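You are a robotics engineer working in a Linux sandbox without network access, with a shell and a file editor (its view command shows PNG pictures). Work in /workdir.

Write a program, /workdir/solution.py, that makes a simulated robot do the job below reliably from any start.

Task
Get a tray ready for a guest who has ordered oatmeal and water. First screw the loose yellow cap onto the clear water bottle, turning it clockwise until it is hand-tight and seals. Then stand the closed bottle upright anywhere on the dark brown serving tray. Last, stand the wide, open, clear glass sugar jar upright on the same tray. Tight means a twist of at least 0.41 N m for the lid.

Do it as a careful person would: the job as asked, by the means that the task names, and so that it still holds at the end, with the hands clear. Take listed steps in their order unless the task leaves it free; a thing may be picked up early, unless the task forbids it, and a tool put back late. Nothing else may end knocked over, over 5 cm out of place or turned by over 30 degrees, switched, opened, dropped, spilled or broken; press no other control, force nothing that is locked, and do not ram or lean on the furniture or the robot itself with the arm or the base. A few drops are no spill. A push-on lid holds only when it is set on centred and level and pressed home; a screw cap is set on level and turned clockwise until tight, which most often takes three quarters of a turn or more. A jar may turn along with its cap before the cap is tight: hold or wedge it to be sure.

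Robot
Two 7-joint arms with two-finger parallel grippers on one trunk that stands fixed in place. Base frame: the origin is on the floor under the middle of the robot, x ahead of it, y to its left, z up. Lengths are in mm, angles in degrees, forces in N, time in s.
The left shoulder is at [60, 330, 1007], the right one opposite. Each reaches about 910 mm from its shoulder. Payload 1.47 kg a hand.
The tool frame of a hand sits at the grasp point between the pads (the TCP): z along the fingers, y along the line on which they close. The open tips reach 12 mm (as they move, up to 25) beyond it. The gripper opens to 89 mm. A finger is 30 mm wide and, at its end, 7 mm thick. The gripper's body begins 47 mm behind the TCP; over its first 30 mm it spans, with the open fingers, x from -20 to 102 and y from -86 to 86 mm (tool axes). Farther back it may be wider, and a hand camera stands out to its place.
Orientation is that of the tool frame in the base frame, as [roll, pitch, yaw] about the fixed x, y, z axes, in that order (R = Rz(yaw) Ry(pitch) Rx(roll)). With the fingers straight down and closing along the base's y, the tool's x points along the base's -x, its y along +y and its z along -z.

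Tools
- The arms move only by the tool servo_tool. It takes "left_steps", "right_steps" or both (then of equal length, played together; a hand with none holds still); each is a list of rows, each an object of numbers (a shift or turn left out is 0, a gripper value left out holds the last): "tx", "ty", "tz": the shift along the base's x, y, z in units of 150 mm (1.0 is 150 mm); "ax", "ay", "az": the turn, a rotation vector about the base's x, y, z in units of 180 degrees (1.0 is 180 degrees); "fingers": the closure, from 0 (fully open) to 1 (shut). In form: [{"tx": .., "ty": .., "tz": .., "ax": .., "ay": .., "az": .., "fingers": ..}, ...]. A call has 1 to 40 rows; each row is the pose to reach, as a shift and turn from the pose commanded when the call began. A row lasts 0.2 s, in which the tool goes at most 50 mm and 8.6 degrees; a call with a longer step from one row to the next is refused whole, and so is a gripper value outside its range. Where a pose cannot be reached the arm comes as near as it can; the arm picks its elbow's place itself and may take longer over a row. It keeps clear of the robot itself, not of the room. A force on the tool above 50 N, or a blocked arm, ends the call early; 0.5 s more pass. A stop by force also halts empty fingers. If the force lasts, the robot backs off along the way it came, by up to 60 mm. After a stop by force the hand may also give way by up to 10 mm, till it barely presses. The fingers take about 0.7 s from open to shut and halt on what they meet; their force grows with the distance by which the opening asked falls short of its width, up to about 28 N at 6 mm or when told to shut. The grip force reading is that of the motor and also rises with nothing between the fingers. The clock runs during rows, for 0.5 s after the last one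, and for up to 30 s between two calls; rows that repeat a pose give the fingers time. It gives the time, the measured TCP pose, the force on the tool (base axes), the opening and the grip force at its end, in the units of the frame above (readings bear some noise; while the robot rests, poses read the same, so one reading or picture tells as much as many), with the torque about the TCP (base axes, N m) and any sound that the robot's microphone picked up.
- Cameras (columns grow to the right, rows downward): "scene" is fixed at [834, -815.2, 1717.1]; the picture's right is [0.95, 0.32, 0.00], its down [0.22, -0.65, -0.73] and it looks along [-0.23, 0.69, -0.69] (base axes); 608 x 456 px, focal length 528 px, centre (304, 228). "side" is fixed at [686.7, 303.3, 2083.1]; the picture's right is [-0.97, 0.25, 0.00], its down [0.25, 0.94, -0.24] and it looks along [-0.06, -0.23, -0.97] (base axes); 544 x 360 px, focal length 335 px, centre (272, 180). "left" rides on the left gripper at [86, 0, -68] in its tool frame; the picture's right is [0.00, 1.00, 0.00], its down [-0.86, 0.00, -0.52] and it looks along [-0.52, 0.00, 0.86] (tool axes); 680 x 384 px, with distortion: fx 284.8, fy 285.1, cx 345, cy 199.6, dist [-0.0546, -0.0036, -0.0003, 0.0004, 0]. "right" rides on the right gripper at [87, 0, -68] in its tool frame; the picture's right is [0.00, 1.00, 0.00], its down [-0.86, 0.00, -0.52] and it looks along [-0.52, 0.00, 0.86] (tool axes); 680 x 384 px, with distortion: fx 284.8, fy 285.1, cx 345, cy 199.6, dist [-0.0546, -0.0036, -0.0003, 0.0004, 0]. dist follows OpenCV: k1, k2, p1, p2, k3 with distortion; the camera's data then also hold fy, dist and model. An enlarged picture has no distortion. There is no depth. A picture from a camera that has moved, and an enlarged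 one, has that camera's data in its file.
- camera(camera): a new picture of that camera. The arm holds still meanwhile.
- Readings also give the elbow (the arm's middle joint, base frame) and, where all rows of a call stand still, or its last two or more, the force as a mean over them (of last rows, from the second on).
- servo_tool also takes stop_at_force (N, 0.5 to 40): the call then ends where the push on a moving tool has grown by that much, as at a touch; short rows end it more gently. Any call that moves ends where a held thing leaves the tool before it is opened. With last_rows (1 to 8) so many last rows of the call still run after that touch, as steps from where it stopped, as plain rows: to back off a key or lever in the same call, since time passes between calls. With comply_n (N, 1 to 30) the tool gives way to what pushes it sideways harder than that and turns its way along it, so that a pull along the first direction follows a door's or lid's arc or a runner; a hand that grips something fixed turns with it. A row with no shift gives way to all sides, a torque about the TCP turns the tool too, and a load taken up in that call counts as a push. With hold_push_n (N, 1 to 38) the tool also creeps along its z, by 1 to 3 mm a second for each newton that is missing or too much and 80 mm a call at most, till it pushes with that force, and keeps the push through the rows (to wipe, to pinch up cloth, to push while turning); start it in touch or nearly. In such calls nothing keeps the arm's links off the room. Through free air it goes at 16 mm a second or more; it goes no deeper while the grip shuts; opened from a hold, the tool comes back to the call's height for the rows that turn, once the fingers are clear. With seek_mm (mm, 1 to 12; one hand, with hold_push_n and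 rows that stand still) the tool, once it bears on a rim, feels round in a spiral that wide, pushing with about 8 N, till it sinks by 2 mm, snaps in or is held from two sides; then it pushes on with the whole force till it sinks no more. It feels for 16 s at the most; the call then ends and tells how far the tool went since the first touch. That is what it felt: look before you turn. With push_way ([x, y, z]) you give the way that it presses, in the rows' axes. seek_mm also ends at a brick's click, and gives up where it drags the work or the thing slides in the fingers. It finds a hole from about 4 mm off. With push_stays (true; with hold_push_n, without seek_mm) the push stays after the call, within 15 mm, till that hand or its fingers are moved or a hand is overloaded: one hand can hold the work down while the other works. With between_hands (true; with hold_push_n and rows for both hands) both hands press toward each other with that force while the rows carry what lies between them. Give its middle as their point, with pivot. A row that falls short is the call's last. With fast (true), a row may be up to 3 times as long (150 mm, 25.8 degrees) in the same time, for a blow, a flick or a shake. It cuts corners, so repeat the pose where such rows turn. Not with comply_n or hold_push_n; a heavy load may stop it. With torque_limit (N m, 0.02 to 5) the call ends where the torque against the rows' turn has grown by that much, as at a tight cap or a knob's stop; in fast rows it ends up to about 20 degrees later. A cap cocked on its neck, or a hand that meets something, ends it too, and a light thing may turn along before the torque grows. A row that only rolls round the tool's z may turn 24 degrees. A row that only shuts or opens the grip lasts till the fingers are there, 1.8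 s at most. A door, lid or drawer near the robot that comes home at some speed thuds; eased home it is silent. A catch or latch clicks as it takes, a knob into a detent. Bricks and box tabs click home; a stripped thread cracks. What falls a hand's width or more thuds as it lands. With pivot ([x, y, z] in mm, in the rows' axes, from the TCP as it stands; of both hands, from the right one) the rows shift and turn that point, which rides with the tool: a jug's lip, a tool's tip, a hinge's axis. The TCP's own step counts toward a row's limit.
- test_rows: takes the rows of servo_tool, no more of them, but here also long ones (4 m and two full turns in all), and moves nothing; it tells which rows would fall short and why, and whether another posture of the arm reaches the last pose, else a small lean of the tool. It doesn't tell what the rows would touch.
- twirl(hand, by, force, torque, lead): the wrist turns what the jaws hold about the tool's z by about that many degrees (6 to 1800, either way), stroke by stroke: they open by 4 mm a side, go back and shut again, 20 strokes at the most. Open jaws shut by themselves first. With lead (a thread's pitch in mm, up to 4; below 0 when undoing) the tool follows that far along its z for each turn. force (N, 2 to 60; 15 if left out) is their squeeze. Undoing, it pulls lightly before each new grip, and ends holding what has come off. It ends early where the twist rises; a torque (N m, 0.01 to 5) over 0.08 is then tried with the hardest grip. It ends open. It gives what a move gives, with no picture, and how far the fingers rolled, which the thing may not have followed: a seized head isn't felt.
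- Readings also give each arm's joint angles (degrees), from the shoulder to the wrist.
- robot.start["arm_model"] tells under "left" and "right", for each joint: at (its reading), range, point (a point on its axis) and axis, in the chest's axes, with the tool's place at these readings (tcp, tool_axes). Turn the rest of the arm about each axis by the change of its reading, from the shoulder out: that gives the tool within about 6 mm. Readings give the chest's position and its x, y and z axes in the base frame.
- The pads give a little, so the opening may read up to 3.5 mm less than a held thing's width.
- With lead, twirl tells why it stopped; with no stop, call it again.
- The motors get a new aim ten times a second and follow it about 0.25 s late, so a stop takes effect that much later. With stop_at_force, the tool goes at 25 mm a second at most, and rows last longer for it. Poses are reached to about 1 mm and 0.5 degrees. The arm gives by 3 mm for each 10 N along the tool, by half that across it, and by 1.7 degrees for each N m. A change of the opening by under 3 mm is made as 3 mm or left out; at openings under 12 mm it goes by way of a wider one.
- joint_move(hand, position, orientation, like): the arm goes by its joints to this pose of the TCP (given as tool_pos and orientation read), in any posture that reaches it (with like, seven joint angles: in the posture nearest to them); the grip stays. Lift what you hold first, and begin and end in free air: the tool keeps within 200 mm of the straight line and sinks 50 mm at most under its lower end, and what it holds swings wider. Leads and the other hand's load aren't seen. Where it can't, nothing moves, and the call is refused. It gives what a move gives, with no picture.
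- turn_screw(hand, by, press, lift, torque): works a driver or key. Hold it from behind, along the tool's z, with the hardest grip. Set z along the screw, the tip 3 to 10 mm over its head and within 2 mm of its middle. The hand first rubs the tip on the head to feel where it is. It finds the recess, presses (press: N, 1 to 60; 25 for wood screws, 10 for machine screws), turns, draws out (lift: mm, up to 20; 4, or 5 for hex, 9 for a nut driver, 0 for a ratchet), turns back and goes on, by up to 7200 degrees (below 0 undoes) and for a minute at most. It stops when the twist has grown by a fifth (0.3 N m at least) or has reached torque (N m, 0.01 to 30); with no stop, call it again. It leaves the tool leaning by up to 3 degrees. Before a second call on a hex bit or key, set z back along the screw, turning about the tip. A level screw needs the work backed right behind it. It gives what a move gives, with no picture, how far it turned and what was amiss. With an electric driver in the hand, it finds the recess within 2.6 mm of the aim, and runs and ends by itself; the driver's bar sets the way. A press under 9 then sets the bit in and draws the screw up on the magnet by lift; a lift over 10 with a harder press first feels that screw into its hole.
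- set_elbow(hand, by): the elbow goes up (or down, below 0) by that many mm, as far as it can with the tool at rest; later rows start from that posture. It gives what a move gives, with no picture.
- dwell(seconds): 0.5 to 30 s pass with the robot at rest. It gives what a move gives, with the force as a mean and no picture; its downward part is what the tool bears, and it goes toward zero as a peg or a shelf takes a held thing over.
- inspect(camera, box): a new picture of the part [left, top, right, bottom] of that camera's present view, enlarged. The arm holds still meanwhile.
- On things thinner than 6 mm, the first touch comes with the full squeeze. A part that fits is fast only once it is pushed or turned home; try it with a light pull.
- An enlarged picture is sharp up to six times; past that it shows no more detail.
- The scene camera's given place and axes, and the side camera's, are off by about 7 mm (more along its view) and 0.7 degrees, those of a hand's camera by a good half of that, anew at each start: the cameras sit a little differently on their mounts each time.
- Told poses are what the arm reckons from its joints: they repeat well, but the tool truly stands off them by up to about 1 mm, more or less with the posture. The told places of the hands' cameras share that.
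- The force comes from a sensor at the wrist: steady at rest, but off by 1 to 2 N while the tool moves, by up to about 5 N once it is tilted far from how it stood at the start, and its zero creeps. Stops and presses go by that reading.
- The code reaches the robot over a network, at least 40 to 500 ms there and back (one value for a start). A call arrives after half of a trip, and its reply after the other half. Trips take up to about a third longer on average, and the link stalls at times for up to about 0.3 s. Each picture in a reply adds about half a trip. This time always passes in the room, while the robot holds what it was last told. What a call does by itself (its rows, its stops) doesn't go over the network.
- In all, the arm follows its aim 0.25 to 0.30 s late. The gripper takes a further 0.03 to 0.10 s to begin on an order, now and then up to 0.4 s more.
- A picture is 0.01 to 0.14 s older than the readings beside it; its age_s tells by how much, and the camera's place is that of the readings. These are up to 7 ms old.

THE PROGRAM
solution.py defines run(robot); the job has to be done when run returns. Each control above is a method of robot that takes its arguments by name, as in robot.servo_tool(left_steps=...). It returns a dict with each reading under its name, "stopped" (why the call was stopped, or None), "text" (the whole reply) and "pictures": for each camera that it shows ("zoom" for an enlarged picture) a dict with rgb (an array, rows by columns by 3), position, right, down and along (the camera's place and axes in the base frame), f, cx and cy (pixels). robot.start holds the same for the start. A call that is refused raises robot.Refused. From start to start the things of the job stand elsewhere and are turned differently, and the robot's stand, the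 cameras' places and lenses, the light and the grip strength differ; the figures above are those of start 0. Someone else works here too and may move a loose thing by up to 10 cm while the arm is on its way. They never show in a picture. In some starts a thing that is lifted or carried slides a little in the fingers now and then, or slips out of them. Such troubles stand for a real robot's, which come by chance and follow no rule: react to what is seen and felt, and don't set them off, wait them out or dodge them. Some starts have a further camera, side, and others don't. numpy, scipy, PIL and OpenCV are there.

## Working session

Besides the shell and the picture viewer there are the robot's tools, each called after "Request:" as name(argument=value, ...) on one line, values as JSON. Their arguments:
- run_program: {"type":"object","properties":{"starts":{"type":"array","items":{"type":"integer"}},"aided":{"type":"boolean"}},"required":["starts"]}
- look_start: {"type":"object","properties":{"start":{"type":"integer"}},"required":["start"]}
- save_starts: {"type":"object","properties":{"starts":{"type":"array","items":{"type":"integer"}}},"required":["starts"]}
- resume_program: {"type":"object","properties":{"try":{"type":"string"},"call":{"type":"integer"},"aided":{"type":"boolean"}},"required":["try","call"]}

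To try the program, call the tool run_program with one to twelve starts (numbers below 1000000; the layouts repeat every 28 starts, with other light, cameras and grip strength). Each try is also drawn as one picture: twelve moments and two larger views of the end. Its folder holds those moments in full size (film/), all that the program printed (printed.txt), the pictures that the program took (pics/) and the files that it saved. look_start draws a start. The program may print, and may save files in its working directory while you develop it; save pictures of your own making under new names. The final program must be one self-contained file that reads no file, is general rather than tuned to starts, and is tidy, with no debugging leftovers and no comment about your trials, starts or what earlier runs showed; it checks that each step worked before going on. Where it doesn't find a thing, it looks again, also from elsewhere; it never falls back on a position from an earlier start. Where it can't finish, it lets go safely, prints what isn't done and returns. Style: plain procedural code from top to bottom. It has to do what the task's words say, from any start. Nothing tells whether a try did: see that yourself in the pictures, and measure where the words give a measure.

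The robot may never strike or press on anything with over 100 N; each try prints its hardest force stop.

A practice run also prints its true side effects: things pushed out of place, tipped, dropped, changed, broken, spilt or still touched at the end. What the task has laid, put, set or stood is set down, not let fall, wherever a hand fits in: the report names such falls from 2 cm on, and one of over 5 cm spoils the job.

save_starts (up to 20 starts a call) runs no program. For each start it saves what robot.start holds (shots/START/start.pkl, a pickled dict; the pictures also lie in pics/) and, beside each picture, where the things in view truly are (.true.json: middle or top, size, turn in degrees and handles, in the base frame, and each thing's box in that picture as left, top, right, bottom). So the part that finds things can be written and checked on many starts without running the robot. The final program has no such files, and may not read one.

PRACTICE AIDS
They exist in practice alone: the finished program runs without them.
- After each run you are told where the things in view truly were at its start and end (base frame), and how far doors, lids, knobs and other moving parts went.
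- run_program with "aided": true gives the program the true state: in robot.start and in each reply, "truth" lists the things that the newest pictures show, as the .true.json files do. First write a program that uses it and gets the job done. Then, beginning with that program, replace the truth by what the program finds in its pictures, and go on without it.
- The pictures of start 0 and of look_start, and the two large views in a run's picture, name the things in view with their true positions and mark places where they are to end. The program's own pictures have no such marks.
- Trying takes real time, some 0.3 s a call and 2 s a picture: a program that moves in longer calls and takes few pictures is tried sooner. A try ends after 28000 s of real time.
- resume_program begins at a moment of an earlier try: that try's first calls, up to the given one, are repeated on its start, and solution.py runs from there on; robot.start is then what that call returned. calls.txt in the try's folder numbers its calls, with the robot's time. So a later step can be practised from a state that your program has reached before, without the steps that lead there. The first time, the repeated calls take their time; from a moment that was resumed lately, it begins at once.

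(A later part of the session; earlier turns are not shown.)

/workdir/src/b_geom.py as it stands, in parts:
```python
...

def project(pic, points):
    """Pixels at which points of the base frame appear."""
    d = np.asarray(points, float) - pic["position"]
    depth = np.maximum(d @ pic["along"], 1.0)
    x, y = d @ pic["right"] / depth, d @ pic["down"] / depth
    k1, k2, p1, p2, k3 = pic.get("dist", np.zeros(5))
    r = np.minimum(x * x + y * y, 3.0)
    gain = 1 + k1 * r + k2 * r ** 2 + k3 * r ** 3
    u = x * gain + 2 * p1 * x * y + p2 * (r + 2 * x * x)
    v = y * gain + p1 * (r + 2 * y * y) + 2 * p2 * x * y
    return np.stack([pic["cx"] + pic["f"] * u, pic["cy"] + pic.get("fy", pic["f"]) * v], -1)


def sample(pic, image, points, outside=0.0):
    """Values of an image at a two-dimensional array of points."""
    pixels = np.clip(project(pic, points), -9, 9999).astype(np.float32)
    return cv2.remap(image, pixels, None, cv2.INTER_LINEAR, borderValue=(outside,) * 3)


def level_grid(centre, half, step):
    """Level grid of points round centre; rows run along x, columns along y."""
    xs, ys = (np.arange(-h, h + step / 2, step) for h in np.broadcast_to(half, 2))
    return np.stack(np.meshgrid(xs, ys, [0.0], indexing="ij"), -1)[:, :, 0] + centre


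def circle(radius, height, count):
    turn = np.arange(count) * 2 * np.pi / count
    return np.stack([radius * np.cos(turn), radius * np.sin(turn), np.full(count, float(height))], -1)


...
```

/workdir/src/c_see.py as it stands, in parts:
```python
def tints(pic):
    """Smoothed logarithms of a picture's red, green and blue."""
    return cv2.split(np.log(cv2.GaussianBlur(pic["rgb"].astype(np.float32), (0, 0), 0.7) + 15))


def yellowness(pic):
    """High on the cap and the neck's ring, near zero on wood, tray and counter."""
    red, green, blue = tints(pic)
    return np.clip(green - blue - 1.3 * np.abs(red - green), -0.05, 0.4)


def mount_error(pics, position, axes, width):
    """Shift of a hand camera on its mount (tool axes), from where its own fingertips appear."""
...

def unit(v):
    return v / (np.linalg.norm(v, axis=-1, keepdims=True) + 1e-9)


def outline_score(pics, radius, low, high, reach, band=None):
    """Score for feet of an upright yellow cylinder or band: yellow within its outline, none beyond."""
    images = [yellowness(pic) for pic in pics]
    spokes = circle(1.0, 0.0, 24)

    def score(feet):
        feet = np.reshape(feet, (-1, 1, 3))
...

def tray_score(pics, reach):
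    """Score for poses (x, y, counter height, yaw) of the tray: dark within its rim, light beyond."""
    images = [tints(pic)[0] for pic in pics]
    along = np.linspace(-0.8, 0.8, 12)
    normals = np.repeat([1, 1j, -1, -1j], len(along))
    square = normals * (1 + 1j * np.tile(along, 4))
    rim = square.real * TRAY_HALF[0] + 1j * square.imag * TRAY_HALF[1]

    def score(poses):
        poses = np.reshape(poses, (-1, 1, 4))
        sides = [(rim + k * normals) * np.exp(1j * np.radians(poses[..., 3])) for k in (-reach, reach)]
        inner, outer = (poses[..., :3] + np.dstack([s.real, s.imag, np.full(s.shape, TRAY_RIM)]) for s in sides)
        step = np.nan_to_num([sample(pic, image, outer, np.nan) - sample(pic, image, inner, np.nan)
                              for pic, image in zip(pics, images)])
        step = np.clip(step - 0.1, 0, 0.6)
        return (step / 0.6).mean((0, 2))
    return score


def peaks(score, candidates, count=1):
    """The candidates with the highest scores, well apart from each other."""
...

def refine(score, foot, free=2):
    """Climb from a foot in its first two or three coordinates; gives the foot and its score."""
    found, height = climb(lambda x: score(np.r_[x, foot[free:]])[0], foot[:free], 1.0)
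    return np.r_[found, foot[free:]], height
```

View /workdir/v/a.png

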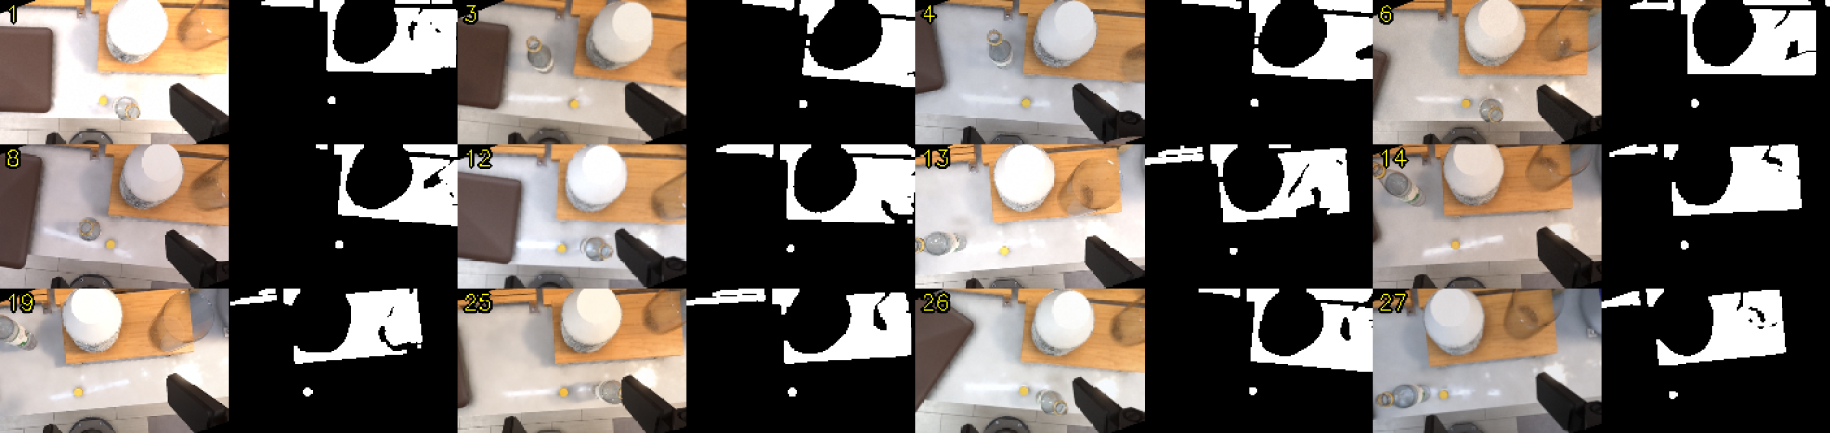

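```bash
cd /workdir && cp -r src src_v0 && cat > src/a_head.py <<'E'
"""Screw the cap onto the water bottle, then stand the bottle and the sugar jar on the tray.

The right hand takes the cap from above and the left hand takes the bottle from the side. The jar
is wider than the jaws, so it is pinched by its wall; the right hand stands it on the bare lane
along the counter's front edge, and the left hand takes it from there to the tray.

Lengths are in mm, angles in degrees, forces in N. The place of a thing is the middle of its foot.
"""
from types import SimpleNamespace

import cv2
import numpy as np
from scipy import ndimage, optimize, stats
from scipy.spatial.transform import Rotation

UP = np.array([0.0, 0.0, 1.0])
LEVEL = np.array([1.0, 1.0, 0.0])
SHOULDER = {"left": np.array([60.0, 330.0, 0.0]), "right": np.array([60.0, -330.0, 0.0])}
PARKED = {"left": 400.0, "right": -440.0}    # y at which a hand is out of the other's way
SCREW_REACH = 595.0                          # from the shoulder, with the fingers straight down

LOOKOUT = 365.0                              # height of a hand that looks down on the counter
LIFT = 35.0                                  # height at which things are carried
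ELBOW_ROOM = 150.0                           # between cap and bottle, for the hand that takes the cap
TWIST = 0.55                                 # N m, with a margin over the 0.41 that seals
TRIES = 5

TRAY_HALF = np.array([200.0, 150.0])
TRAY_FLOOR, TRAY_RIM, RISER_TOP, NECK_TOP = 8.0, 13.5, 70.0, 213.0

# radius, low, high: the cylinder by which a thing is seen; sure: the least score that counts as seen.
# grip: the TCP from the foot (ahead, to the right, up) and the fingers' tilt; standoff: what is
# added to these where the approach begins; held: the openings at which the jaws hold the thing.
CAP = SimpleNamespace(name="cap", radius=16.0, low=0.0, high=13.0, sure=0.3, body=16.0, roll=-150,
                      grip=(0, 0, 26, 0), standoff=(60, 0, 250, 30), opening=54, held=(27, 36))
BOTTLE = SimpleNamespace(name="open bottle", radius=15.5, low=196.0, high=200.5, sure=0.22, body=32.0, roll=0,
                         grip=(-2, 0, 100, 80), standoff=(-150, 0, 155, -15), opening=89, held=(56, 68))
CLOSED = SimpleNamespace(**{**vars(BOTTLE), "name": "closed bottle", "radius": 16.0, "high": 216.5, "sure": 0.3})
JAR = SimpleNamespace(name="jar", radius=59.0, low=0.0, high=110.0, sure=0.33, body=60.0, roll=0,
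                      grip=(0, 57, 88, 30), standoff=(-110, 0, 190, 0), opening=44, held=(2, 16))
E
sed -i 's/standoff=(60, 0, 250, 30)/standoff=(0, 0, 250, 30)/' src/a_head.py
python3 - <<'E'
s=open('src/c_see.py').read()
a=s.index('def unit(v)');b=s.index('def tray_score')
s=s[:a]+'''def yellow_score(thing, pic, reach):
    """Score for feet of a thing with an upright yellow cylinder: yellow within its outline, none beyond."""
    image = yellowness(pic)
    spokes = circle(1.0, 0.0, 24)
    levels = np.tile(np.linspace(thing.low, thing.high, 5)[1:4], 2)[:, None]

    def score(feet):
        feet = np.reshape(feet, (-1, 1, 3))
        rays = feet + thing.radius * spokes + UP * (thing.low + thing.high) / 2 - pic["position"]
        far = (rays * spokes).sum(-1, keepdims=True) > 0
        sides = unit(np.cross(UP, feet - pic["position"])) * np.repeat([1, -1], 3)[:, None]
        points = feet + np.hstack([thing.radius * spokes + UP * np.where(far, thing.high, thing.low),
                                   thing.radius * sides + UP * levels])
        outward = np.hstack([unit(np.cross(rays, np.cross(UP, spokes))), sides])
        inner, outer = (sample(pic, image, points + k * outward, np.nan) for k in (-reach, reach))
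        if thing is BOTTLE:
            outer = np.maximum(outer, sample(pic, image, points - (5 + reach) * outward, np.nan))
        step = np.nan_to_num(inner - outer)
        return (step / (np.abs(step) + 0.15)).mean(1)
    return score


def glass_score(thing, pic, reach):
    """Score for feet of the jar: its wall dims what lies behind, from the bottom up to the rim."""
    image = np.log(cv2.GaussianBlur(pic["rgb"].astype(np.float32), (0, 0), 1.0) + 25).mean(2)
    spokes = circle(1.0, 0.0, 48)

    def score(feet):
        parts = []
        for inset, height, sign in ((1.8, thing.high, 1), (3.5, 3.0, -1)):
            points = np.reshape(feet, (-1, 1, 3)) + (thing.radius - inset) * spokes + UP * height
            across, along = (sample(pic, image, points + 2.3 * reach * d, np.nan)
                             - sample(pic, image, points - 2.3 * reach * d, np.nan)
                             for d in (spokes, np.cross(UP, spokes)))
            across *= sign * np.sign(((points - pic["position"]) * spokes).sum(-1))
            parts.append(np.nan_to_num(across / (np.abs(across) + 2 * np.abs(along) + 0.02)).mean(1))
        rim, bottom = parts
        return 0.4 * rim + 0.2 * bottom + 0.4 * np.minimum(rim, bottom)
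    return score


'''+s[b:]
a=s.index('def refine')
s=s[:a]+'''def score_of(thing, pic):
    return (glass_score if thing is JAR else yellow_score)(thing, pic, 1.3)


def counter_edge(pics, height):
    """Slope and intercept of the counter's front edge, x against y, where its wooden side ends."""
    found = []
    for pic in pics:
        red, _, blue = tints(pic)
        grid = level_grid([540, pic["position"][1], height - 30], [180, 250], 2)[:, ::5]
        fall = ndimage.correlate1d(sample(pic, red - blue, grid), np.repeat([1, -1], 8), axis=0)
        found.extend(grid[fall.argmax(0), np.arange(grid.shape[1])])
    x, y, _ = np.transpose(found)
    return tuple(stats.siegelslopes(x, y))
'''
open('src/c_see.py','w').write(s)
s=open('src/b_geom.py').read()
s=s.replace('''def project(''','''def unit(v):
    return v / (np.linalg.norm(v, axis=-1, keepdims=True) + 1e-9)


def apart(a, b):
    """Level distance between places."""
    return np.linalg.norm((a - b) * LEVEL, axis=-1)


def project(''',1)
open('src/b_geom.py','w').write(s)
E
cat > src/d_arm.py <<'E'


# ---------------------------------------------------------------- arms

def act(job, control, **arguments):
    """Use one of the robot's controls and keep its readings; gives why it was stopped, or None."""
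    job.now.update(getattr(job.robot, control)(**arguments))
    return job.now["stopped"]


def pose(job, hand):
    axes = Rotation.from_euler("xyz", job.now[hand + "_orientation"], degrees=True).as_matrix()
    return np.array(job.now[hand + "_tool_pos"], float), axes


def bearing(hand, place):
    away = place - SHOULDER[hand]
    return np.degrees(np.arctan2(away[1], away[0]))


def aim(hand, place, tilt, roll=0.0):
    """Tool axes with the fingers tilted from straight down, away from the shoulder toward a place."""
    return Rotation.from_euler("ZYZ", [bearing(hand, place), 180 - tilt, 180 + roll], degrees=True).as_matrix()


def move(job, hand, position, axes=None, speed=160.0, **options):
    """Go in a straight line, with a soft start and end; gives why the move was stopped, or None."""
    start, start_axes = pose(job, hand)
    turn = np.zeros(3) if axes is None else np.degrees(Rotation.from_matrix(axes @ start_axes.T).as_rotvec())
    seconds = max(np.linalg.norm(position - start), 4.5 * np.linalg.norm(turn)) / speed
    pace = np.convolve(np.ones(min(int(5 * seconds) + 1, 38)), np.ones(3))
    steps = np.outer(pace.cumsum() / pace.sum(), np.r_[(position - start) / 150, turn / 180])
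    rows = [dict(zip(("tx", "ty", "tz", "ax", "ay", "az"), step)) for step in steps.tolist()]
    return act(job, "servo_tool", **{hand + "_steps": rows}, **options)


def lower(job, hand, by, speed=12.0):
    """Go down until something is touched; tells whether that happened."""
    return bool(move(job, hand, pose(job, hand)[0] - UP * by, speed=speed, stop_at_force=3.5))


def set_opening(job, hand, opening):
    act(job, "servo_tool", **{hand + "_steps": [{"fingers": 1 - opening / 89}] * 3})


def holds(job, hand, thing):
    return thing.held[0] < job.now[hand + "_width"] < thing.held[1] and job.now[hand + "_finger_force"] > 5


def lookout(job, hand, place):
    """Position high above a place, or as near as the arm reaches."""
    away = unit((place - SHOULDER[hand]) * LEVEL) * np.clip(apart(place, SHOULDER[hand]), 380, 670)
    return SHOULDER[hand] + away + UP * (job.top + LOOKOUT)


def go_above(job, hand, place):
    """Rise clear of everything and go above a place, with the hand's camera looking down."""
    here, axes = pose(job, hand)
    if here[2] < job.top + LOOKOUT - 60:
        move(job, hand, lookout(job, hand, here), axes)
    position, side = lookout(job, hand, place), 1 if hand == "right" else -1
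    angles = Rotation.from_matrix(aim(hand, position, 35)).as_euler("xyz", degrees=True)
    if act(job, "joint_move", hand=hand, position=position.tolist(), orientation=angles.tolist(),
           like=[side * float(bearing(hand, position)), 0, 0, 100, 0, 45, 0]):
        if np.linalg.norm(pose(job, hand)[0] - position) > 30:
            raise RuntimeError(f"the {hand} arm was stopped: {job.now['stopped']}")


def park(job, hand):
    go_above(job, hand, lane(job, PARKED[hand], 40))
E
cat > src/e_scene.py <<'E'


# ---------------------------------------------------------------- the counter and what is on it

def lane(job, y, depth=None):
    """Places on the counter at y, by default in the middle of the bare lane along its front edge."""
    x = np.polyval(job.edge, y) + (job.lane if depth is None else depth)
    return np.stack(np.broadcast_arrays(x, y, job.top), -1)


def behind_edge(job, places):
    return places[..., 0] - np.polyval(job.edge, places[..., 1])


def within_tray(job, places):
    """How far places lie inside the tray's outline; below zero, how far outside."""
    local = (places - job.tray[:3]) @ Rotation.from_euler("z", job.tray[3], degrees=True).as_matrix()
    beyond = np.abs(local[..., :2]) - TRAY_HALF
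    return -np.linalg.norm(np.maximum(beyond, 0), axis=-1) - np.minimum(beyond.max(-1), 0)


def on_ground(job, places):
    """Places brought to the height of the counter, or of the tray's floor."""
    return places * LEVEL + UP * (job.top + TRAY_FLOOR * (within_tray(job, places) > 0))[..., None]


def look(job, hand, box=None):
    """A picture from a hand's camera, or an enlarged part of it, with the camera's place corrected."""
    if box is None:
        act(job, "camera", camera=hand)
    else:
        act(job, "inspect", camera=hand, box=box)
    pic = job.now["pictures"][hand if box is None else "zoom"]
    return {**pic, "position": pic["position"] + pose(job, hand)[1] @ job.mount[hand]}


def examine(job, hand, pic, thing, foot):
    """Enlarge the part of a picture where a thing should be; gives its foot, or None if it isn't there."""
    hull = np.vstack([circle(thing.radius + 22, height, 12) for height in (thing.low - 8, thing.high + 8)])
    pixels, size = project(pic, foot + hull), pic["rgb"].shape[1::-1]
    first, last = np.clip([pixels.min(0), pixels.max(0)], 0, size).astype(int)
    if (last - first).min() < 20:
        return None
    score = score_of(thing, look(job, hand, first.tolist() + last.tolist()))
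    found, quality = climb(lambda x: score(x)[0], peaks(score, level_grid(foot, 14, 1))[0], 1.5)
    distance = np.linalg.norm(foot + UP * thing.high - pic["position"])
    return found if quality > thing.sure and abs(found[2] - foot[2]) < 15 + 0.06 * distance else None


def search(job, hand, thing, near):
    """Find a thing from above, beginning near a place and going on along the counter."""
    for shift in ([0, 0, 0], [-50, 110, 0], [-50, -110, 0], [70, 220, 0], [70, -220, 0]):
        place = near + shift
        place[1] = np.clip(place[1], *((-130, 560) if hand == "left" else (-460, 90)))
        go_above(job, hand, lane(job, place[1], np.clip(behind_edge(job, place) - 90, -30, 150)))
        pic = look(job, hand)
        feet = on_ground(job, level_grid(lane(job, place[1], 170), [180, 340], 3 if thing is JAR else 2))
        if thing is JAR:
            feet = np.vstack([feet, feet + UP * RISER_TOP])
        for foot in peaks(score_of(thing, pic), feet, 3):
            found = examine(job, hand, pic, thing, foot)
            if found is not None:
                return np.r_[found[:2], foot[2]]
    raise RuntimeError(f"the {thing.name} is not to be seen standing on the counter")


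def fit_tray(job, pics, free):
    """The tray's pose near where it last was, and its score; with free, also the counter's height."""
    poses = np.mgrid[-150:151:15, -240:241:15, 0:1, -90:90:6].reshape(4, -1).T + job.tray
    found = peaks(tray_score(pics, 15), poses)[0]
    for reach in (6, 2) if free else (6,):
        score = tray_score(pics, reach)
        found, quality = climb(lambda x: score(x)[0] - (0 if free else abs(x[2] - job.top)), found, 4.0)
    return found, quality


def survey(job):
    """Find the counter's edge and height, how the hands' cameras sit, the tray and the bare lane."""
    first = [job.now["pictures"][hand] for hand in SHOULDER]
    job.edge = counter_edge(first, job.top)
    for hand, y, before in zip(SHOULDER, (330, -130), first):
        go_above(job, hand, lane(job, y, 80))
        job.mount[hand] = mount_error([before, look(job, hand)], *pose(job, hand), job.now[hand + "_width"])

    for y in (330, 470, 220):
        go_above(job, "left", lane(job, y, 80))
        job.tray = np.r_[lane(job, y, 160), 60]
        job.tray, quality = fit_tray(job, [look(job, "left")], free=True)
        if quality > 0.35:
            break
    else:
        raise RuntimeError("the tray is not to be seen")
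    job.top = job.tray[2]
    job.edge = counter_edge(first, job.top)

    pic = look(job, "right")
    grid = level_grid(lane(job, -130, 180) + UP * RISER_TOP, [160, 340], 4)
    red, _, blue = (sample(pic, tint, grid) for tint in tints(pic))
    wood = ndimage.binary_opening((red - blue > 0.45) & (red > np.median(red) - 0.25), np.ones((10, 10)))
    job.lane = behind_edge(job, grid[wood]).min(initial=200) / 2 - 5


def lane_spot(job, thing, near, fits):
    """The nearest place on the lane that is clear of the tray and fits a further need."""
    spots = lane(job, np.arange(-320.0, 320.0, 5))
    spots = spots[(within_tray(job, spots) < -thing.body - 15) & (apart(spots, SHOULDER["left"]) < 840) & fits(spots)]
    if not len(spots):
        raise RuntimeError(f"there is no room on the counter for the {thing.name}")
    return spots[apart(spots, near).argmin()]


def tray_spot(job, along):
    """A place on the tray's long axis."""
    turn = np.radians(job.tray[3])
    return on_ground(job, job.tray[:3] + along * np.array([np.cos(turn), np.sin(turn), 0]))
E
cat > src/f_job.py <<'E'


# ---------------------------------------------------------------- taking and setting down

def grasp_pose(hand, thing, foot, share=0.0, taken_at=None):
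    """Pose of the hand on a thing, or a share of the way back to where the approach begins."""
    ahead, right, up, tilt = np.add(thing.grip, share * np.array(thing.standoff))
    if thing is JAR:
        lean = 0.28 * max(apart(foot if taken_at is None else taken_at, SHOULDER[hand]) - 780, 0)
        up, tilt = up + 0.8 * lean, tilt + lean
    forward = unit((foot - SHOULDER[hand]) * LEVEL)
    return foot + ahead * forward + right * np.cross(forward, UP) + up * UP, aim(hand, foot, tilt, thing.roll)


def grasp(job, hand, thing, foot):
    """Close in on a thing, looking again on the way; gives its foot once it is held, else None."""
    set_opening(job, hand, thing.opening)
    for share in (1.0, 0.6, 0.3):
        stopped = move(job, hand, *grasp_pose(hand, thing, foot, share), speed=160 * share)
        seen = None if stopped else examine(job, hand, look(job, hand), thing, foot)
        if seen is None:
            return withdraw(job, hand, thing, foot)
        foot = np.r_[seen[:2], foot[2]]
    position, axes = grasp_pose(hand, thing, foot)
    move(job, hand, position + UP * (4 if thing is CAP else 0), axes, speed=25, stop_at_force=5)
    if np.linalg.norm(pose(job, hand)[0] - position) < 8:
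        if thing is CAP and lower(job, hand, 14, speed=6):
            job.top = foot[2] = pose(job, hand)[0][2] - 22.5
            move(job, hand, *grasp_pose(hand, thing, foot), speed=25)
        set_opening(job, hand, 0)
        if holds(job, hand, thing):
            return foot
    release(job, hand, thing, foot)
    return None


def withdraw(job, hand, thing, foot):
    move(job, hand, *grasp_pose(hand, thing, foot, 1.0))


def release(job, hand, thing, foot, taken_at=None):
    """Let go and back off; gives where the thing is seen standing, or None."""
    set_opening(job, hand, thing.opening)
    move(job, hand, *grasp_pose(hand, thing, foot, 0.5, taken_at), speed=60)
    seen = examine(job, hand, look(job, hand), thing, foot)
    withdraw(job, hand, thing, foot)
    return None if seen is None else np.r_[seen[:2], foot[2]]


def carry(job, hand, thing, taken_at, route):
    """Carry a held thing along a route, in short legs; gives how far it came and whether it is still held."""
    foot = route[0]
    for end in route[1:]:
        for foot in np.linspace(foot, end, int(np.linalg.norm(end - foot) / 130) + 2)[1:]:
            stopped = move(job, hand, *grasp_pose(hand, thing, foot, taken_at=taken_at), speed=70)
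            if stopped or not holds(job, hand, thing):
                return foot, False
    return foot, True


def bring(job, hand, thing, near, goal):
    """Take a thing and stand it at goal(); gives where it is then seen standing."""
    for _ in range(TRIES):
        near = search(job, hand, thing, near)
        start = grasp(job, hand, thing, near)
        if start is None:
            continue
        route = [start, start + UP * LIFT]
        if within_tray(job, start) < 0 and behind_edge(job, start) > job.lane + 25:
            way_out = lane(job, start[1])
            route += [np.r_[way_out[:2], start[2] + LIFT], way_out + UP * LIFT]
        foot, held = carry(job, hand, thing, start, route + [goal() * LEVEL + UP * (job.top + LIFT)])
        if held:
            lower(job, hand, LIFT + 8)
        near = foot + pose(job, hand)[0] - grasp_pose(hand, thing, foot, taken_at=start)[0]
        seen = release(job, hand, thing, on_ground(job, near) if held else near, start)
        if seen is not None and apart(seen, goal()) < 20:
            return seen
    raise RuntimeError(f"the {thing.name} could not be brought to its place")


# ---------------------------------------------------------------- the cap

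def seat_cap(job, bottle):
    """Set the held cap on the held bottle; tells whether it has sunk over the neck."""
    neck = bottle + UP * NECK_TOP
    for _ in range(3):
        position, axes = grasp_pose("right", CAP, neck + UP * 22)
        move(job, "right", position, axes, speed=80)
        if not holds(job, "right", CAP):
            return False
        pic = look(job, "right")
        ring = examine(job, "right", pic, BOTTLE, bottle)
        cap = examine(job, "right", pic, CAP, neck + UP * 22)
        if ring is None or cap is None:
            continue
        hang = pose(job, "right")[0] - cap
        move(job, "right", np.r_[ring[:2], neck[2] + 4] + hang, axes, speed=25, stop_at_force=4)
        lower(job, "right", 16, speed=6)
        if pose(job, "right")[0][2] - hang[2] > neck[2] - 3.5:
            act(job, "servo_tool", right_steps=[{}] * 5, hold_push_n=5, seek_mm=5)
        if pose(job, "right")[0][2] - hang[2] < neck[2] - 3.5:
            return True
    return False


def tighten(job):
    """Turn the seated cap clockwise until it is tight; tells whether it then bears the twist."""
    act(job, "twirl", hand="right", by=900, force=20, torque=TWIST, lead=3)
    slack = job.now["right_moment"][2]
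    set_opening(job, "right", 0)
    for _ in range(20):
        act(job, "servo_tool", right_steps=[{"az": -1 / 180}] * 3)
        if holds(job, "right", CAP) and job.now["right_moment"][2] - slack >= TWIST:
            return True
    return False


def close_bottle(job):
    """Screw the cap onto the bottle; gives where the closed bottle stands."""
    bottle = cap = lane(job, -100, 160)
    for _ in range(TRIES + 2):
        bottle, cap = search(job, "right", BOTTLE, bottle), search(job, "right", CAP, cap)
        if apart(bottle, cap) < ELBOW_ROOM:
            park(job, "right")
            spot = lane_spot(job, BOTTLE, bottle, lambda spots: apart(spots, cap) > ELBOW_ROOM + 12)
            bottle = bring(job, "left", BOTTLE, bottle, lambda: spot)
            park(job, "left")
            continue
        if grasp(job, "right", CAP, cap) is None:
            continue
        withdraw(job, "right", CAP, cap)
        if not holds(job, "right", CAP):
            continue
        park(job, "right")
        bottle = hold_bottle(job, bottle)
        move(job, "right", *grasp_pose("right", CAP, bottle + UP * NECK_TOP, 0.4))
        tight = seat_cap(job, bottle) and tighten(job)
        set_opening(job, "right", CAP.opening)
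        move(job, "right", *grasp_pose("right", CAP, bottle + UP * NECK_TOP, 0.4), speed=80)
        park(job, "right")
        closed = release(job, "left", CLOSED, bottle)
        if tight and closed is not None:
            return closed
        park(job, "left")
    raise RuntimeError("the cap could not be screwed on")


def hold_bottle(job, bottle):
    """Hold the bottle where it stands within the right hand's reach; gives that place."""
    for _ in range(TRIES):
        bottle = search(job, "left", BOTTLE, bottle)
        if apart(bottle, SHOULDER["right"]) > SCREW_REACH:
            spot = lane_spot(job, BOTTLE, bottle, lambda spots: apart(spots, SHOULDER["right"]) < SCREW_REACH - 5)
            bottle = bring(job, "left", BOTTLE, bottle, lambda: spot)
        held = grasp(job, "left", BOTTLE, bottle)
        if held is not None:
            return held
    raise RuntimeError("the bottle could not be held")


def run(robot):
    job = SimpleNamespace(robot=robot, now=dict(robot.start), mount=dict.fromkeys(SHOULDER, np.zeros(3)), top=865.0)
    survey(job)
    bottle = close_bottle(job)
    bring(job, "left", CLOSED, bottle, lambda: tray_spot(job, 95))
    park(job, "left")
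    spot = lane_spot(job, JAR, lane(job, -20), lambda spots: True)
    jar = bring(job, "right", JAR, lane(job, -380, 240), lambda: spot)
    park(job, "right")
    bring(job, "left", JAR, jar, lambda: tray_spot(job, -60))
    park(job, "left")
E
cat > dev.py <<'E'


# ================= dev logging (not in final)
import pickle, sys, traceback
np.set_printoptions(precision=1, suppress=True, linewidth=200)
_D = SimpleNamespace(n=0, T={}, log=None, pic=None, q=0, last={})
_NAME = {"cap": "lid", "open bottle": "water bottle", "closed bottle": "water bottle", "jar": "brown sugar jar"}
def _log(*a):
    if _D.log is None: _D.log = open("log.txt", "w")
    print(*a, file=_D.log, flush=True)
def _foot(n):
    t = _D.T.get(n)
    return None if t is None else np.array(t["centre"][:2] + [t["foot_top_z"][0]])
_act = act
def act(job, control, **a):
    _D.n += 1
    r = getattr(job.robot, control)(**a)
    job.now.update(r)
    for t in r.get("truth") or []:
        _D.T[t["name"]] = t
        v = np.r_[_foot(t["name"]), t["tilt"]]
        if t["name"] not in _D.last or np.abs(v - _D.last[t["name"]]).max() > 2.5:
            _D.last[t["name"]] = v
            _log("      TRUE", t["name"], v, "yaw", t["yaw"])
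    if control not in ("camera", "inspect"):
        h = a.get("hand") or ("left" if "left_steps" in a else "right")
        who = "/".join(f.name for f in traceback.extract_stack()[-4:-1] if f.name != "run")
        n = job.now
        _log(_D.n, "t%.0f" % n["clock"], who, h[0].upper(), np.array(n[h + "_tool_pos"]), "F", np.array(n[h + "_force"]), "Mz", n[h + "_moment"][2], "w", n[h + "_width"], n[h + "_finger_force"],
             "q", np.round(n[h + "_joint angles"]).astype(int), [l for l in r["text"].split("\n") if l and not l.startswith(("left_", "right_", "chest", "clock", "truth")) and "joints allow" not in l] or "")
    return r["stopped"]
_look = look
def look(job, hand, box=None):
    p = _look(job, hand, box)
    _D.pic = {k: v for k, v in p.items() if k != "rgb"}
    _D.pic.update(T=dict(_D.T), hand=hand, tool=pose(job, hand), top=job.top, png=cv2.imencode(".png", p["rgb"][:, :, ::-1])[1].tobytes())
    if box is None: pickle.dump(_D.pic, open("w%03d.pkl" % _D.n, "wb"))
    return p
_climb = climb
def climb(*a):
    r = _climb(*a); _D.q = r
    return r
_examine = examine
def examine(job, hand, pic, thing, foot, *a, **k):
    n = _D.n
    r = _examine(job, hand, pic, thing, foot, *a, **k)
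    who = traceback.extract_stack()[-2].name
    if _D.n > n:
        t = _foot(_NAME[thing.name])
        pickle.dump(dict(_D.pic, thing=thing.name, foot=foot, who=who), open("z%03d.pkl" % _D.n, "wb"))
        _log(_D.n, "   SEE", who, hand, thing.name, "NONE" if r is None else "ok", "q %.2f" % _D.q[1], _D.q[0], "exp", _D.q[0][:3] - foot, "err", None if t is None else _D.q[0][:3] - t)
    else:
        _log("   SEE", who, thing.name, "out of view")
    return r
_survey = survey
def survey(job):
    _survey(job)
    _log("SURVEY top %.1f lane %.1f" % (job.top, job.lane), "edge", job.edge, "tray", job.tray, job.mount)
_run = run
def run(robot):
    try:
        _run(robot)
    except Exception:
        _log(traceback.format_exc()); print(traceback.format_exc()[-200:])
E
cat > build.sh <<'E'
#!/bin/sh
cd /workdir
cat src/[a-f]_*.py > final.py
if [ "$1" = final ]; then cp final.py solution.py; else cat final.py dev.py $1 > solution.py; fi
python3 -c "import solution" && wc -l final.py
E
chmod +x build.sh && ./build.sh
```

```text
565 final.py
```

Request:
run_program(starts=[0,1,25], aided=true)

```text
start 0: the program ran to its end; ended at 4 s after 1 calls; force stops 0; side effects: none; picture: runs/011_start0/film.png
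truly, at the start (base frame, mm): water bottle middle [677.0, -16.0, 971.0], turned -176.0 degrees; serving tray middle [692.0, 259.0, 874.0], turned 87.0 degrees; brown sugar jar middle [736.0, -426.0, 990.0], turned -146.0 degrees; lid middle [556.0, -116.0, 871.0], turned 179.0 degrees; foam bowl middle [749.0, -200.0, 1041.0], turned -6.0 degrees; foam bowl middle [749.0, -200.0, 1034.0], turned -6.0 degrees; foam bowl middle [749.0, -200.0, 1028.0], turned -6.0 degrees; foam bowl middle [749.0, -200.0, 1021.0], turned -6.0 degrees; foam bowl middle [749.0, -200.0, 1015.0], turned -6.0 degrees; foam bowl middle [749.0, -200.0, 1008.0], turned -6.0 degrees
truly, at the end (base frame, mm): water bottle middle [677.0, -16.0, 971.0], turned -176.0 degrees; serving tray middle [692.0, 259.0, 874.0], turned 87.0 degrees; brown sugar jar middle [736.0, -426.0, 990.0], turned -146.0 degrees; fruit rings knob middle [914.0, 394.0, 1080.0], turned to 0.0 degrees (shut 0.0, open 360.0); berry flakes knob middle [911.0, 229.0, 1080.0], turned to 0.0 degrees (shut 0.0, open 360.0); apple middle [697.0, 696.0, 1123.0], turned -148.0 degrees; lid middle [556.0, -116.0, 871.0], turned 179.0 degrees; apple middle [620.0, 748.0, 1111.0], turned 102.0 degrees; foam bowl middle [749.0, -200.0, 1041.0], turned -6.0 degrees; foam bowl middle [749.0, -200.0, 1034.0], turned -6.0 degrees; foam bowl middle [749.0, -200.0, 1028.0], turned -6.0 degrees; apple middle [675.0, 731.0, 1074.0], turned -69.0 degrees; foam bowl middle [749.0, -200.0, 1021.0], turned -6.0 degrees; foam bowl middle [749.0, -200.0, 1015.0], turned -6.0 degrees; apple middle [747.0, 719.0, 1091.0], turned 70.0 degrees; foam bowl middle [749.0, -200.0, 1008.0], turned -6.0 degrees
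truly, parts that move: fruit rings knob turns from 0 (shut) to 360 (open) degrees: 0 at the start, 0 to 0 on the way, 0 at the end; berry flakes knob turns from 0 (shut) to 360 (open) degrees: 0 at the start, 0 to 0 on the way, 0 at the end
e 578, in _foot
    return None if t is None else np.array(t["centre"][:2] + [t["foot_top_z"][0]])
                                                              ~^^^^^^^^^^^^^^
KeyError: 'foot_top_z'

start 1: the program ran to its end; ended at 4 s after 1 calls; force stops 0; side effects: none; picture: runs/011_start1/film.png
truly, at the start (base frame, mm): water bottle middle [545.0, -179.0, 965.0], turned -102.0 degrees; serving tray middle [668.0, 264.0, 868.0], turned -91.0 degrees; brown sugar jar middle [773.0, -391.0, 984.0], turned -105.0 degrees
truly, at the end (base frame, mm): water bottle middle [545.0, -179.0, 965.0], turned -102.0 degrees; serving tray middle [668.0, 264.0, 868.0], turned -91.0 degrees; brown sugar jar middle [773.0, -391.0, 984.0], turned -105.0 degrees; fruit rings knob middle [919.0, 396.0, 1074.0], turned to 0.0 degrees (shut 0.0, open 360.0); berry flakes knob middle [916.0, 231.0, 1074.0], turned to 0.0 degrees (shut 0.0, open 360.0); apple middle [702.0, 698.0, 1117.0], turned -148.0 degrees; apple middle [626.0, 750.0, 1105.0], turned 102.0 degrees; apple middle [680.0, 733.0, 1068.0], turned -69.0 degrees
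truly, parts that move: fruit rings knob turns from 0 (shut) to 360 (open) degrees: 0 at the start, 0 to 0 on the way, 0 at the end; berry flakes knob turns from 0 (shut) to 360 (open) degrees: 0 at the start, 0 to 0 on the way, 0 at the end
e 578, in _foot
    return None if t is None else np.array(t["centre"][:2] + [t["foot_top_z"][0]])
                                                              ~^^^^^^^^^^^^^^
KeyError: 'foot_top_z'

start 25: the program ran to its end; ended at 4 s after 1 calls; force stops 0; side effects: none; picture: runs/011_start25/film.png
truly, at the start (base frame, mm): water bottle middle [659.0, -258.0, 977.0], turned -42.0 degrees; serving tray middle [714.0, 423.0, 879.0], turned 101.0 degrees; brown sugar jar middle [889.0, -425.0, 995.0], turned -71.0 degrees
truly, at the end (base frame, mm): water bottle middle [659.0, -258.0, 977.0], turned -42.0 degrees; serving tray middle [714.0, 423.0, 879.0], turned 101.0 degrees; brown sugar jar middle [889.0, -425.0, 995.0], turned -71.0 degrees; fruit rings knob middle [969.0, 411.0, 1085.0], turned to 0.0 degrees (shut 0.0, open 360.0); berry flakes knob middle [979.0, 246.0, 1085.0], turned to 0.0 degrees (shut 0.0, open 360.0); apple middle [728.0, 694.0, 1129.0], turned -144.0 degrees; apple middle [648.0, 740.0, 1116.0], turned 106.0 degrees; apple middle [704.0, 727.0, 1079.0], turned -64.0 degrees; apple middle [776.0, 720.0, 1097.0], turned 75.0 degrees
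truly, parts that move: fruit rings knob turns from 0 (shut) to 360 (open) degrees: 0 at the start, 0 to 0 on the way, 0 at the end; berry flakes knob turns from 0 (shut) to 360 (open) degrees: 0 at the start, 0 to 0 on the way, 0 at the end
e 578, in _foot
    return None if t is None else np.array(t["centre"][:2] + [t["foot_top_z"][0]])
                                                              ~^^^^^^^^^^^^^^
KeyError: 'foot_top_z'
```

```bash
cd /workdir && python3 - <<'E'
s=open('dev.py').read()
s=s.replace('''        _D.T[t["name"]] = t
''','''        if t["name"] not in ("lid", "water bottle", "brown sugar jar", "serving tray"): continue
        _D.T[t["name"]] = t
''')
open('dev.py','w').write(s)
E
./build.sh
```

```text
565 final.py
```

Request:
run_program(starts=[0,25], aided=true)

```text
start 0: the program ran to its end; ended at 140 s after 121 calls; force stops 0; side effects: staff bottle/cap on the floor; picture: runs/012_start0/film.png
truly, at the start (base frame, mm): water bottle middle [677.0, -16.0, 971.0], turned -176.0 degrees; serving tray middle [692.0, 259.0, 874.0], turned 87.0 degrees; brown sugar jar middle [736.0, -426.0, 990.0], turned -146.0 degrees; lid middle [556.0, -116.0, 871.0], turned 179.0 degrees; foam bowl middle [749.0, -200.0, 1041.0], turned -6.0 degrees; foam bowl middle [749.0, -200.0, 1034.0], turned -6.0 degrees; foam bowl middle [749.0, -200.0, 1028.0], turned -6.0 degrees; foam bowl middle [749.0, -200.0, 1021.0], turned -6.0 degrees; foam bowl middle [749.0, -200.0, 1015.0], turned -6.0 degrees; foam bowl middle [749.0, -200.0, 1008.0], turned -6.0 degrees
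truly, at the end (base frame, mm): water bottle middle [566.0, -26.0, 971.0], turned 179.0 degrees; serving tray middle [692.0, 259.0, 874.0], turned 87.0 degrees; brown sugar jar middle [736.0, -426.0, 990.0], turned -146.0 degrees; foam bowl middle [749.0, -200.0, 1041.0], turned -6.0 degrees; foam bowl middle [749.0, -200.0, 1034.0], turned -6.0 degrees; foam bowl middle [749.0, -200.0, 1028.0], turned -6.0 degrees; foam bowl middle [749.0, -200.0, 1021.0], turned -6.0 degrees; foam bowl middle [749.0, -200.0, 1015.0], turned -6.0 degrees; foam bowl middle [749.0, -200.0, 1008.0], turned -6.0 degrees; foam bowl middle [749.0, -200.0, 1002.0], turned -6.0 degrees; foam bowl middle [749.0, -200.0, 996.0], turned -6.0 degrees; foam bowl middle [749.0, -200.0, 989.0], turned -6.0 degrees; foam bowl middle [749.0, -200.0, 983.0], turned -6.0 degrees; foam bowl middle [749.0, -200.0, 976.0], turned -6.0 degrees; apple middle [697.0, 696.0, 1123.0], turned -148.0 degrees; foam bowl middle [749.0, -200.0, 970.0], turned -6.0 degrees
truly, parts that move: fruit rings knob turns from 0 (shut) to 360 (open) degrees: 0 at the start, 0 to 0 on the way, 0 at the end; berry flakes knob turns from 0 (shut) to 360 (open) degrees: 0 at the start, 0 to 0 on the way, 0 at the end; raisin flakes knob turns from 0 (shut) to 360 (open) degrees: 0 at the start, 0 to 0 on the way, 0 at the end
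^^^^^^^
  File "solution.py", line 342, in search
    raise RuntimeError(f"the {thing.name} is not to be seen standing on the counter")
RuntimeError: the cap is not to be seen standing on the counter

start 25: the program ran to its end; ended at 91 s after 69 calls; force stops 0; side effects: staff bottle/cap is still touched; picture: runs/012_start25/film.png
truly, at the start (base frame, mm): water bottle middle [659.0, -258.0, 977.0], turned -42.0 degrees; serving tray middle [714.0, 423.0, 879.0], turned 101.0 degrees; brown sugar jar middle [889.0, -425.0, 995.0], turned -71.0 degrees
truly, at the end (base frame, mm): water bottle middle [645.0, 40.0, 977.0], turned -18.0 degrees; serving tray middle [714.0, 423.0, 879.0], turned 101.0 degrees; brown sugar jar middle [889.0, -425.0, 995.0], turned -71.0 degrees; lid middle [658.0, -121.0, 1216.0], turned -179.0 degrees; foam bowl middle [852.0, -195.0, 1046.0], turned -2.0 degrees; foam bowl middle [852.0, -195.0, 1040.0], turned -2.0 degrees; foam bowl middle [852.0, -195.0, 1033.0], turned -2.0 degrees; foam bowl middle [852.0, -195.0, 1027.0], turned -2.0 degrees; foam bowl middle [852.0, -195.0, 1020.0], turned -2.0 degrees; foam bowl middle [852.0, -195.0, 1014.0], turned -2.0 degrees; foam bowl middle [852.0, -195.0, 1007.0], turned -2.0 degrees; foam bowl middle [852.0, -195.0, 1001.0], turned -2.0 degrees; foam bowl middle [852.0, -195.0, 995.0], turned -2.0 degrees; foam bowl middle [852.0, -195.0, 988.0], turned -2.0 degrees; foam bowl middle [852.0, -195.0, 982.0], turned -2.0 degrees; foam bowl middle [852.0, -195.0, 975.0], turned -2.0 degrees
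truly, parts that move: fruit rings knob turns from 0 (shut) to 360 (open) degrees: 0 at the start, 0 to 0 on the way, 0 at the end; berry flakes knob turns from 0 (shut) to 360 (open) degrees: 0 at the start, 0 to 0 on the way, 0 at the end
 68, in call
           ~~~~~~~~~~~~^^
Refused: it found no way there; nothing moved
```

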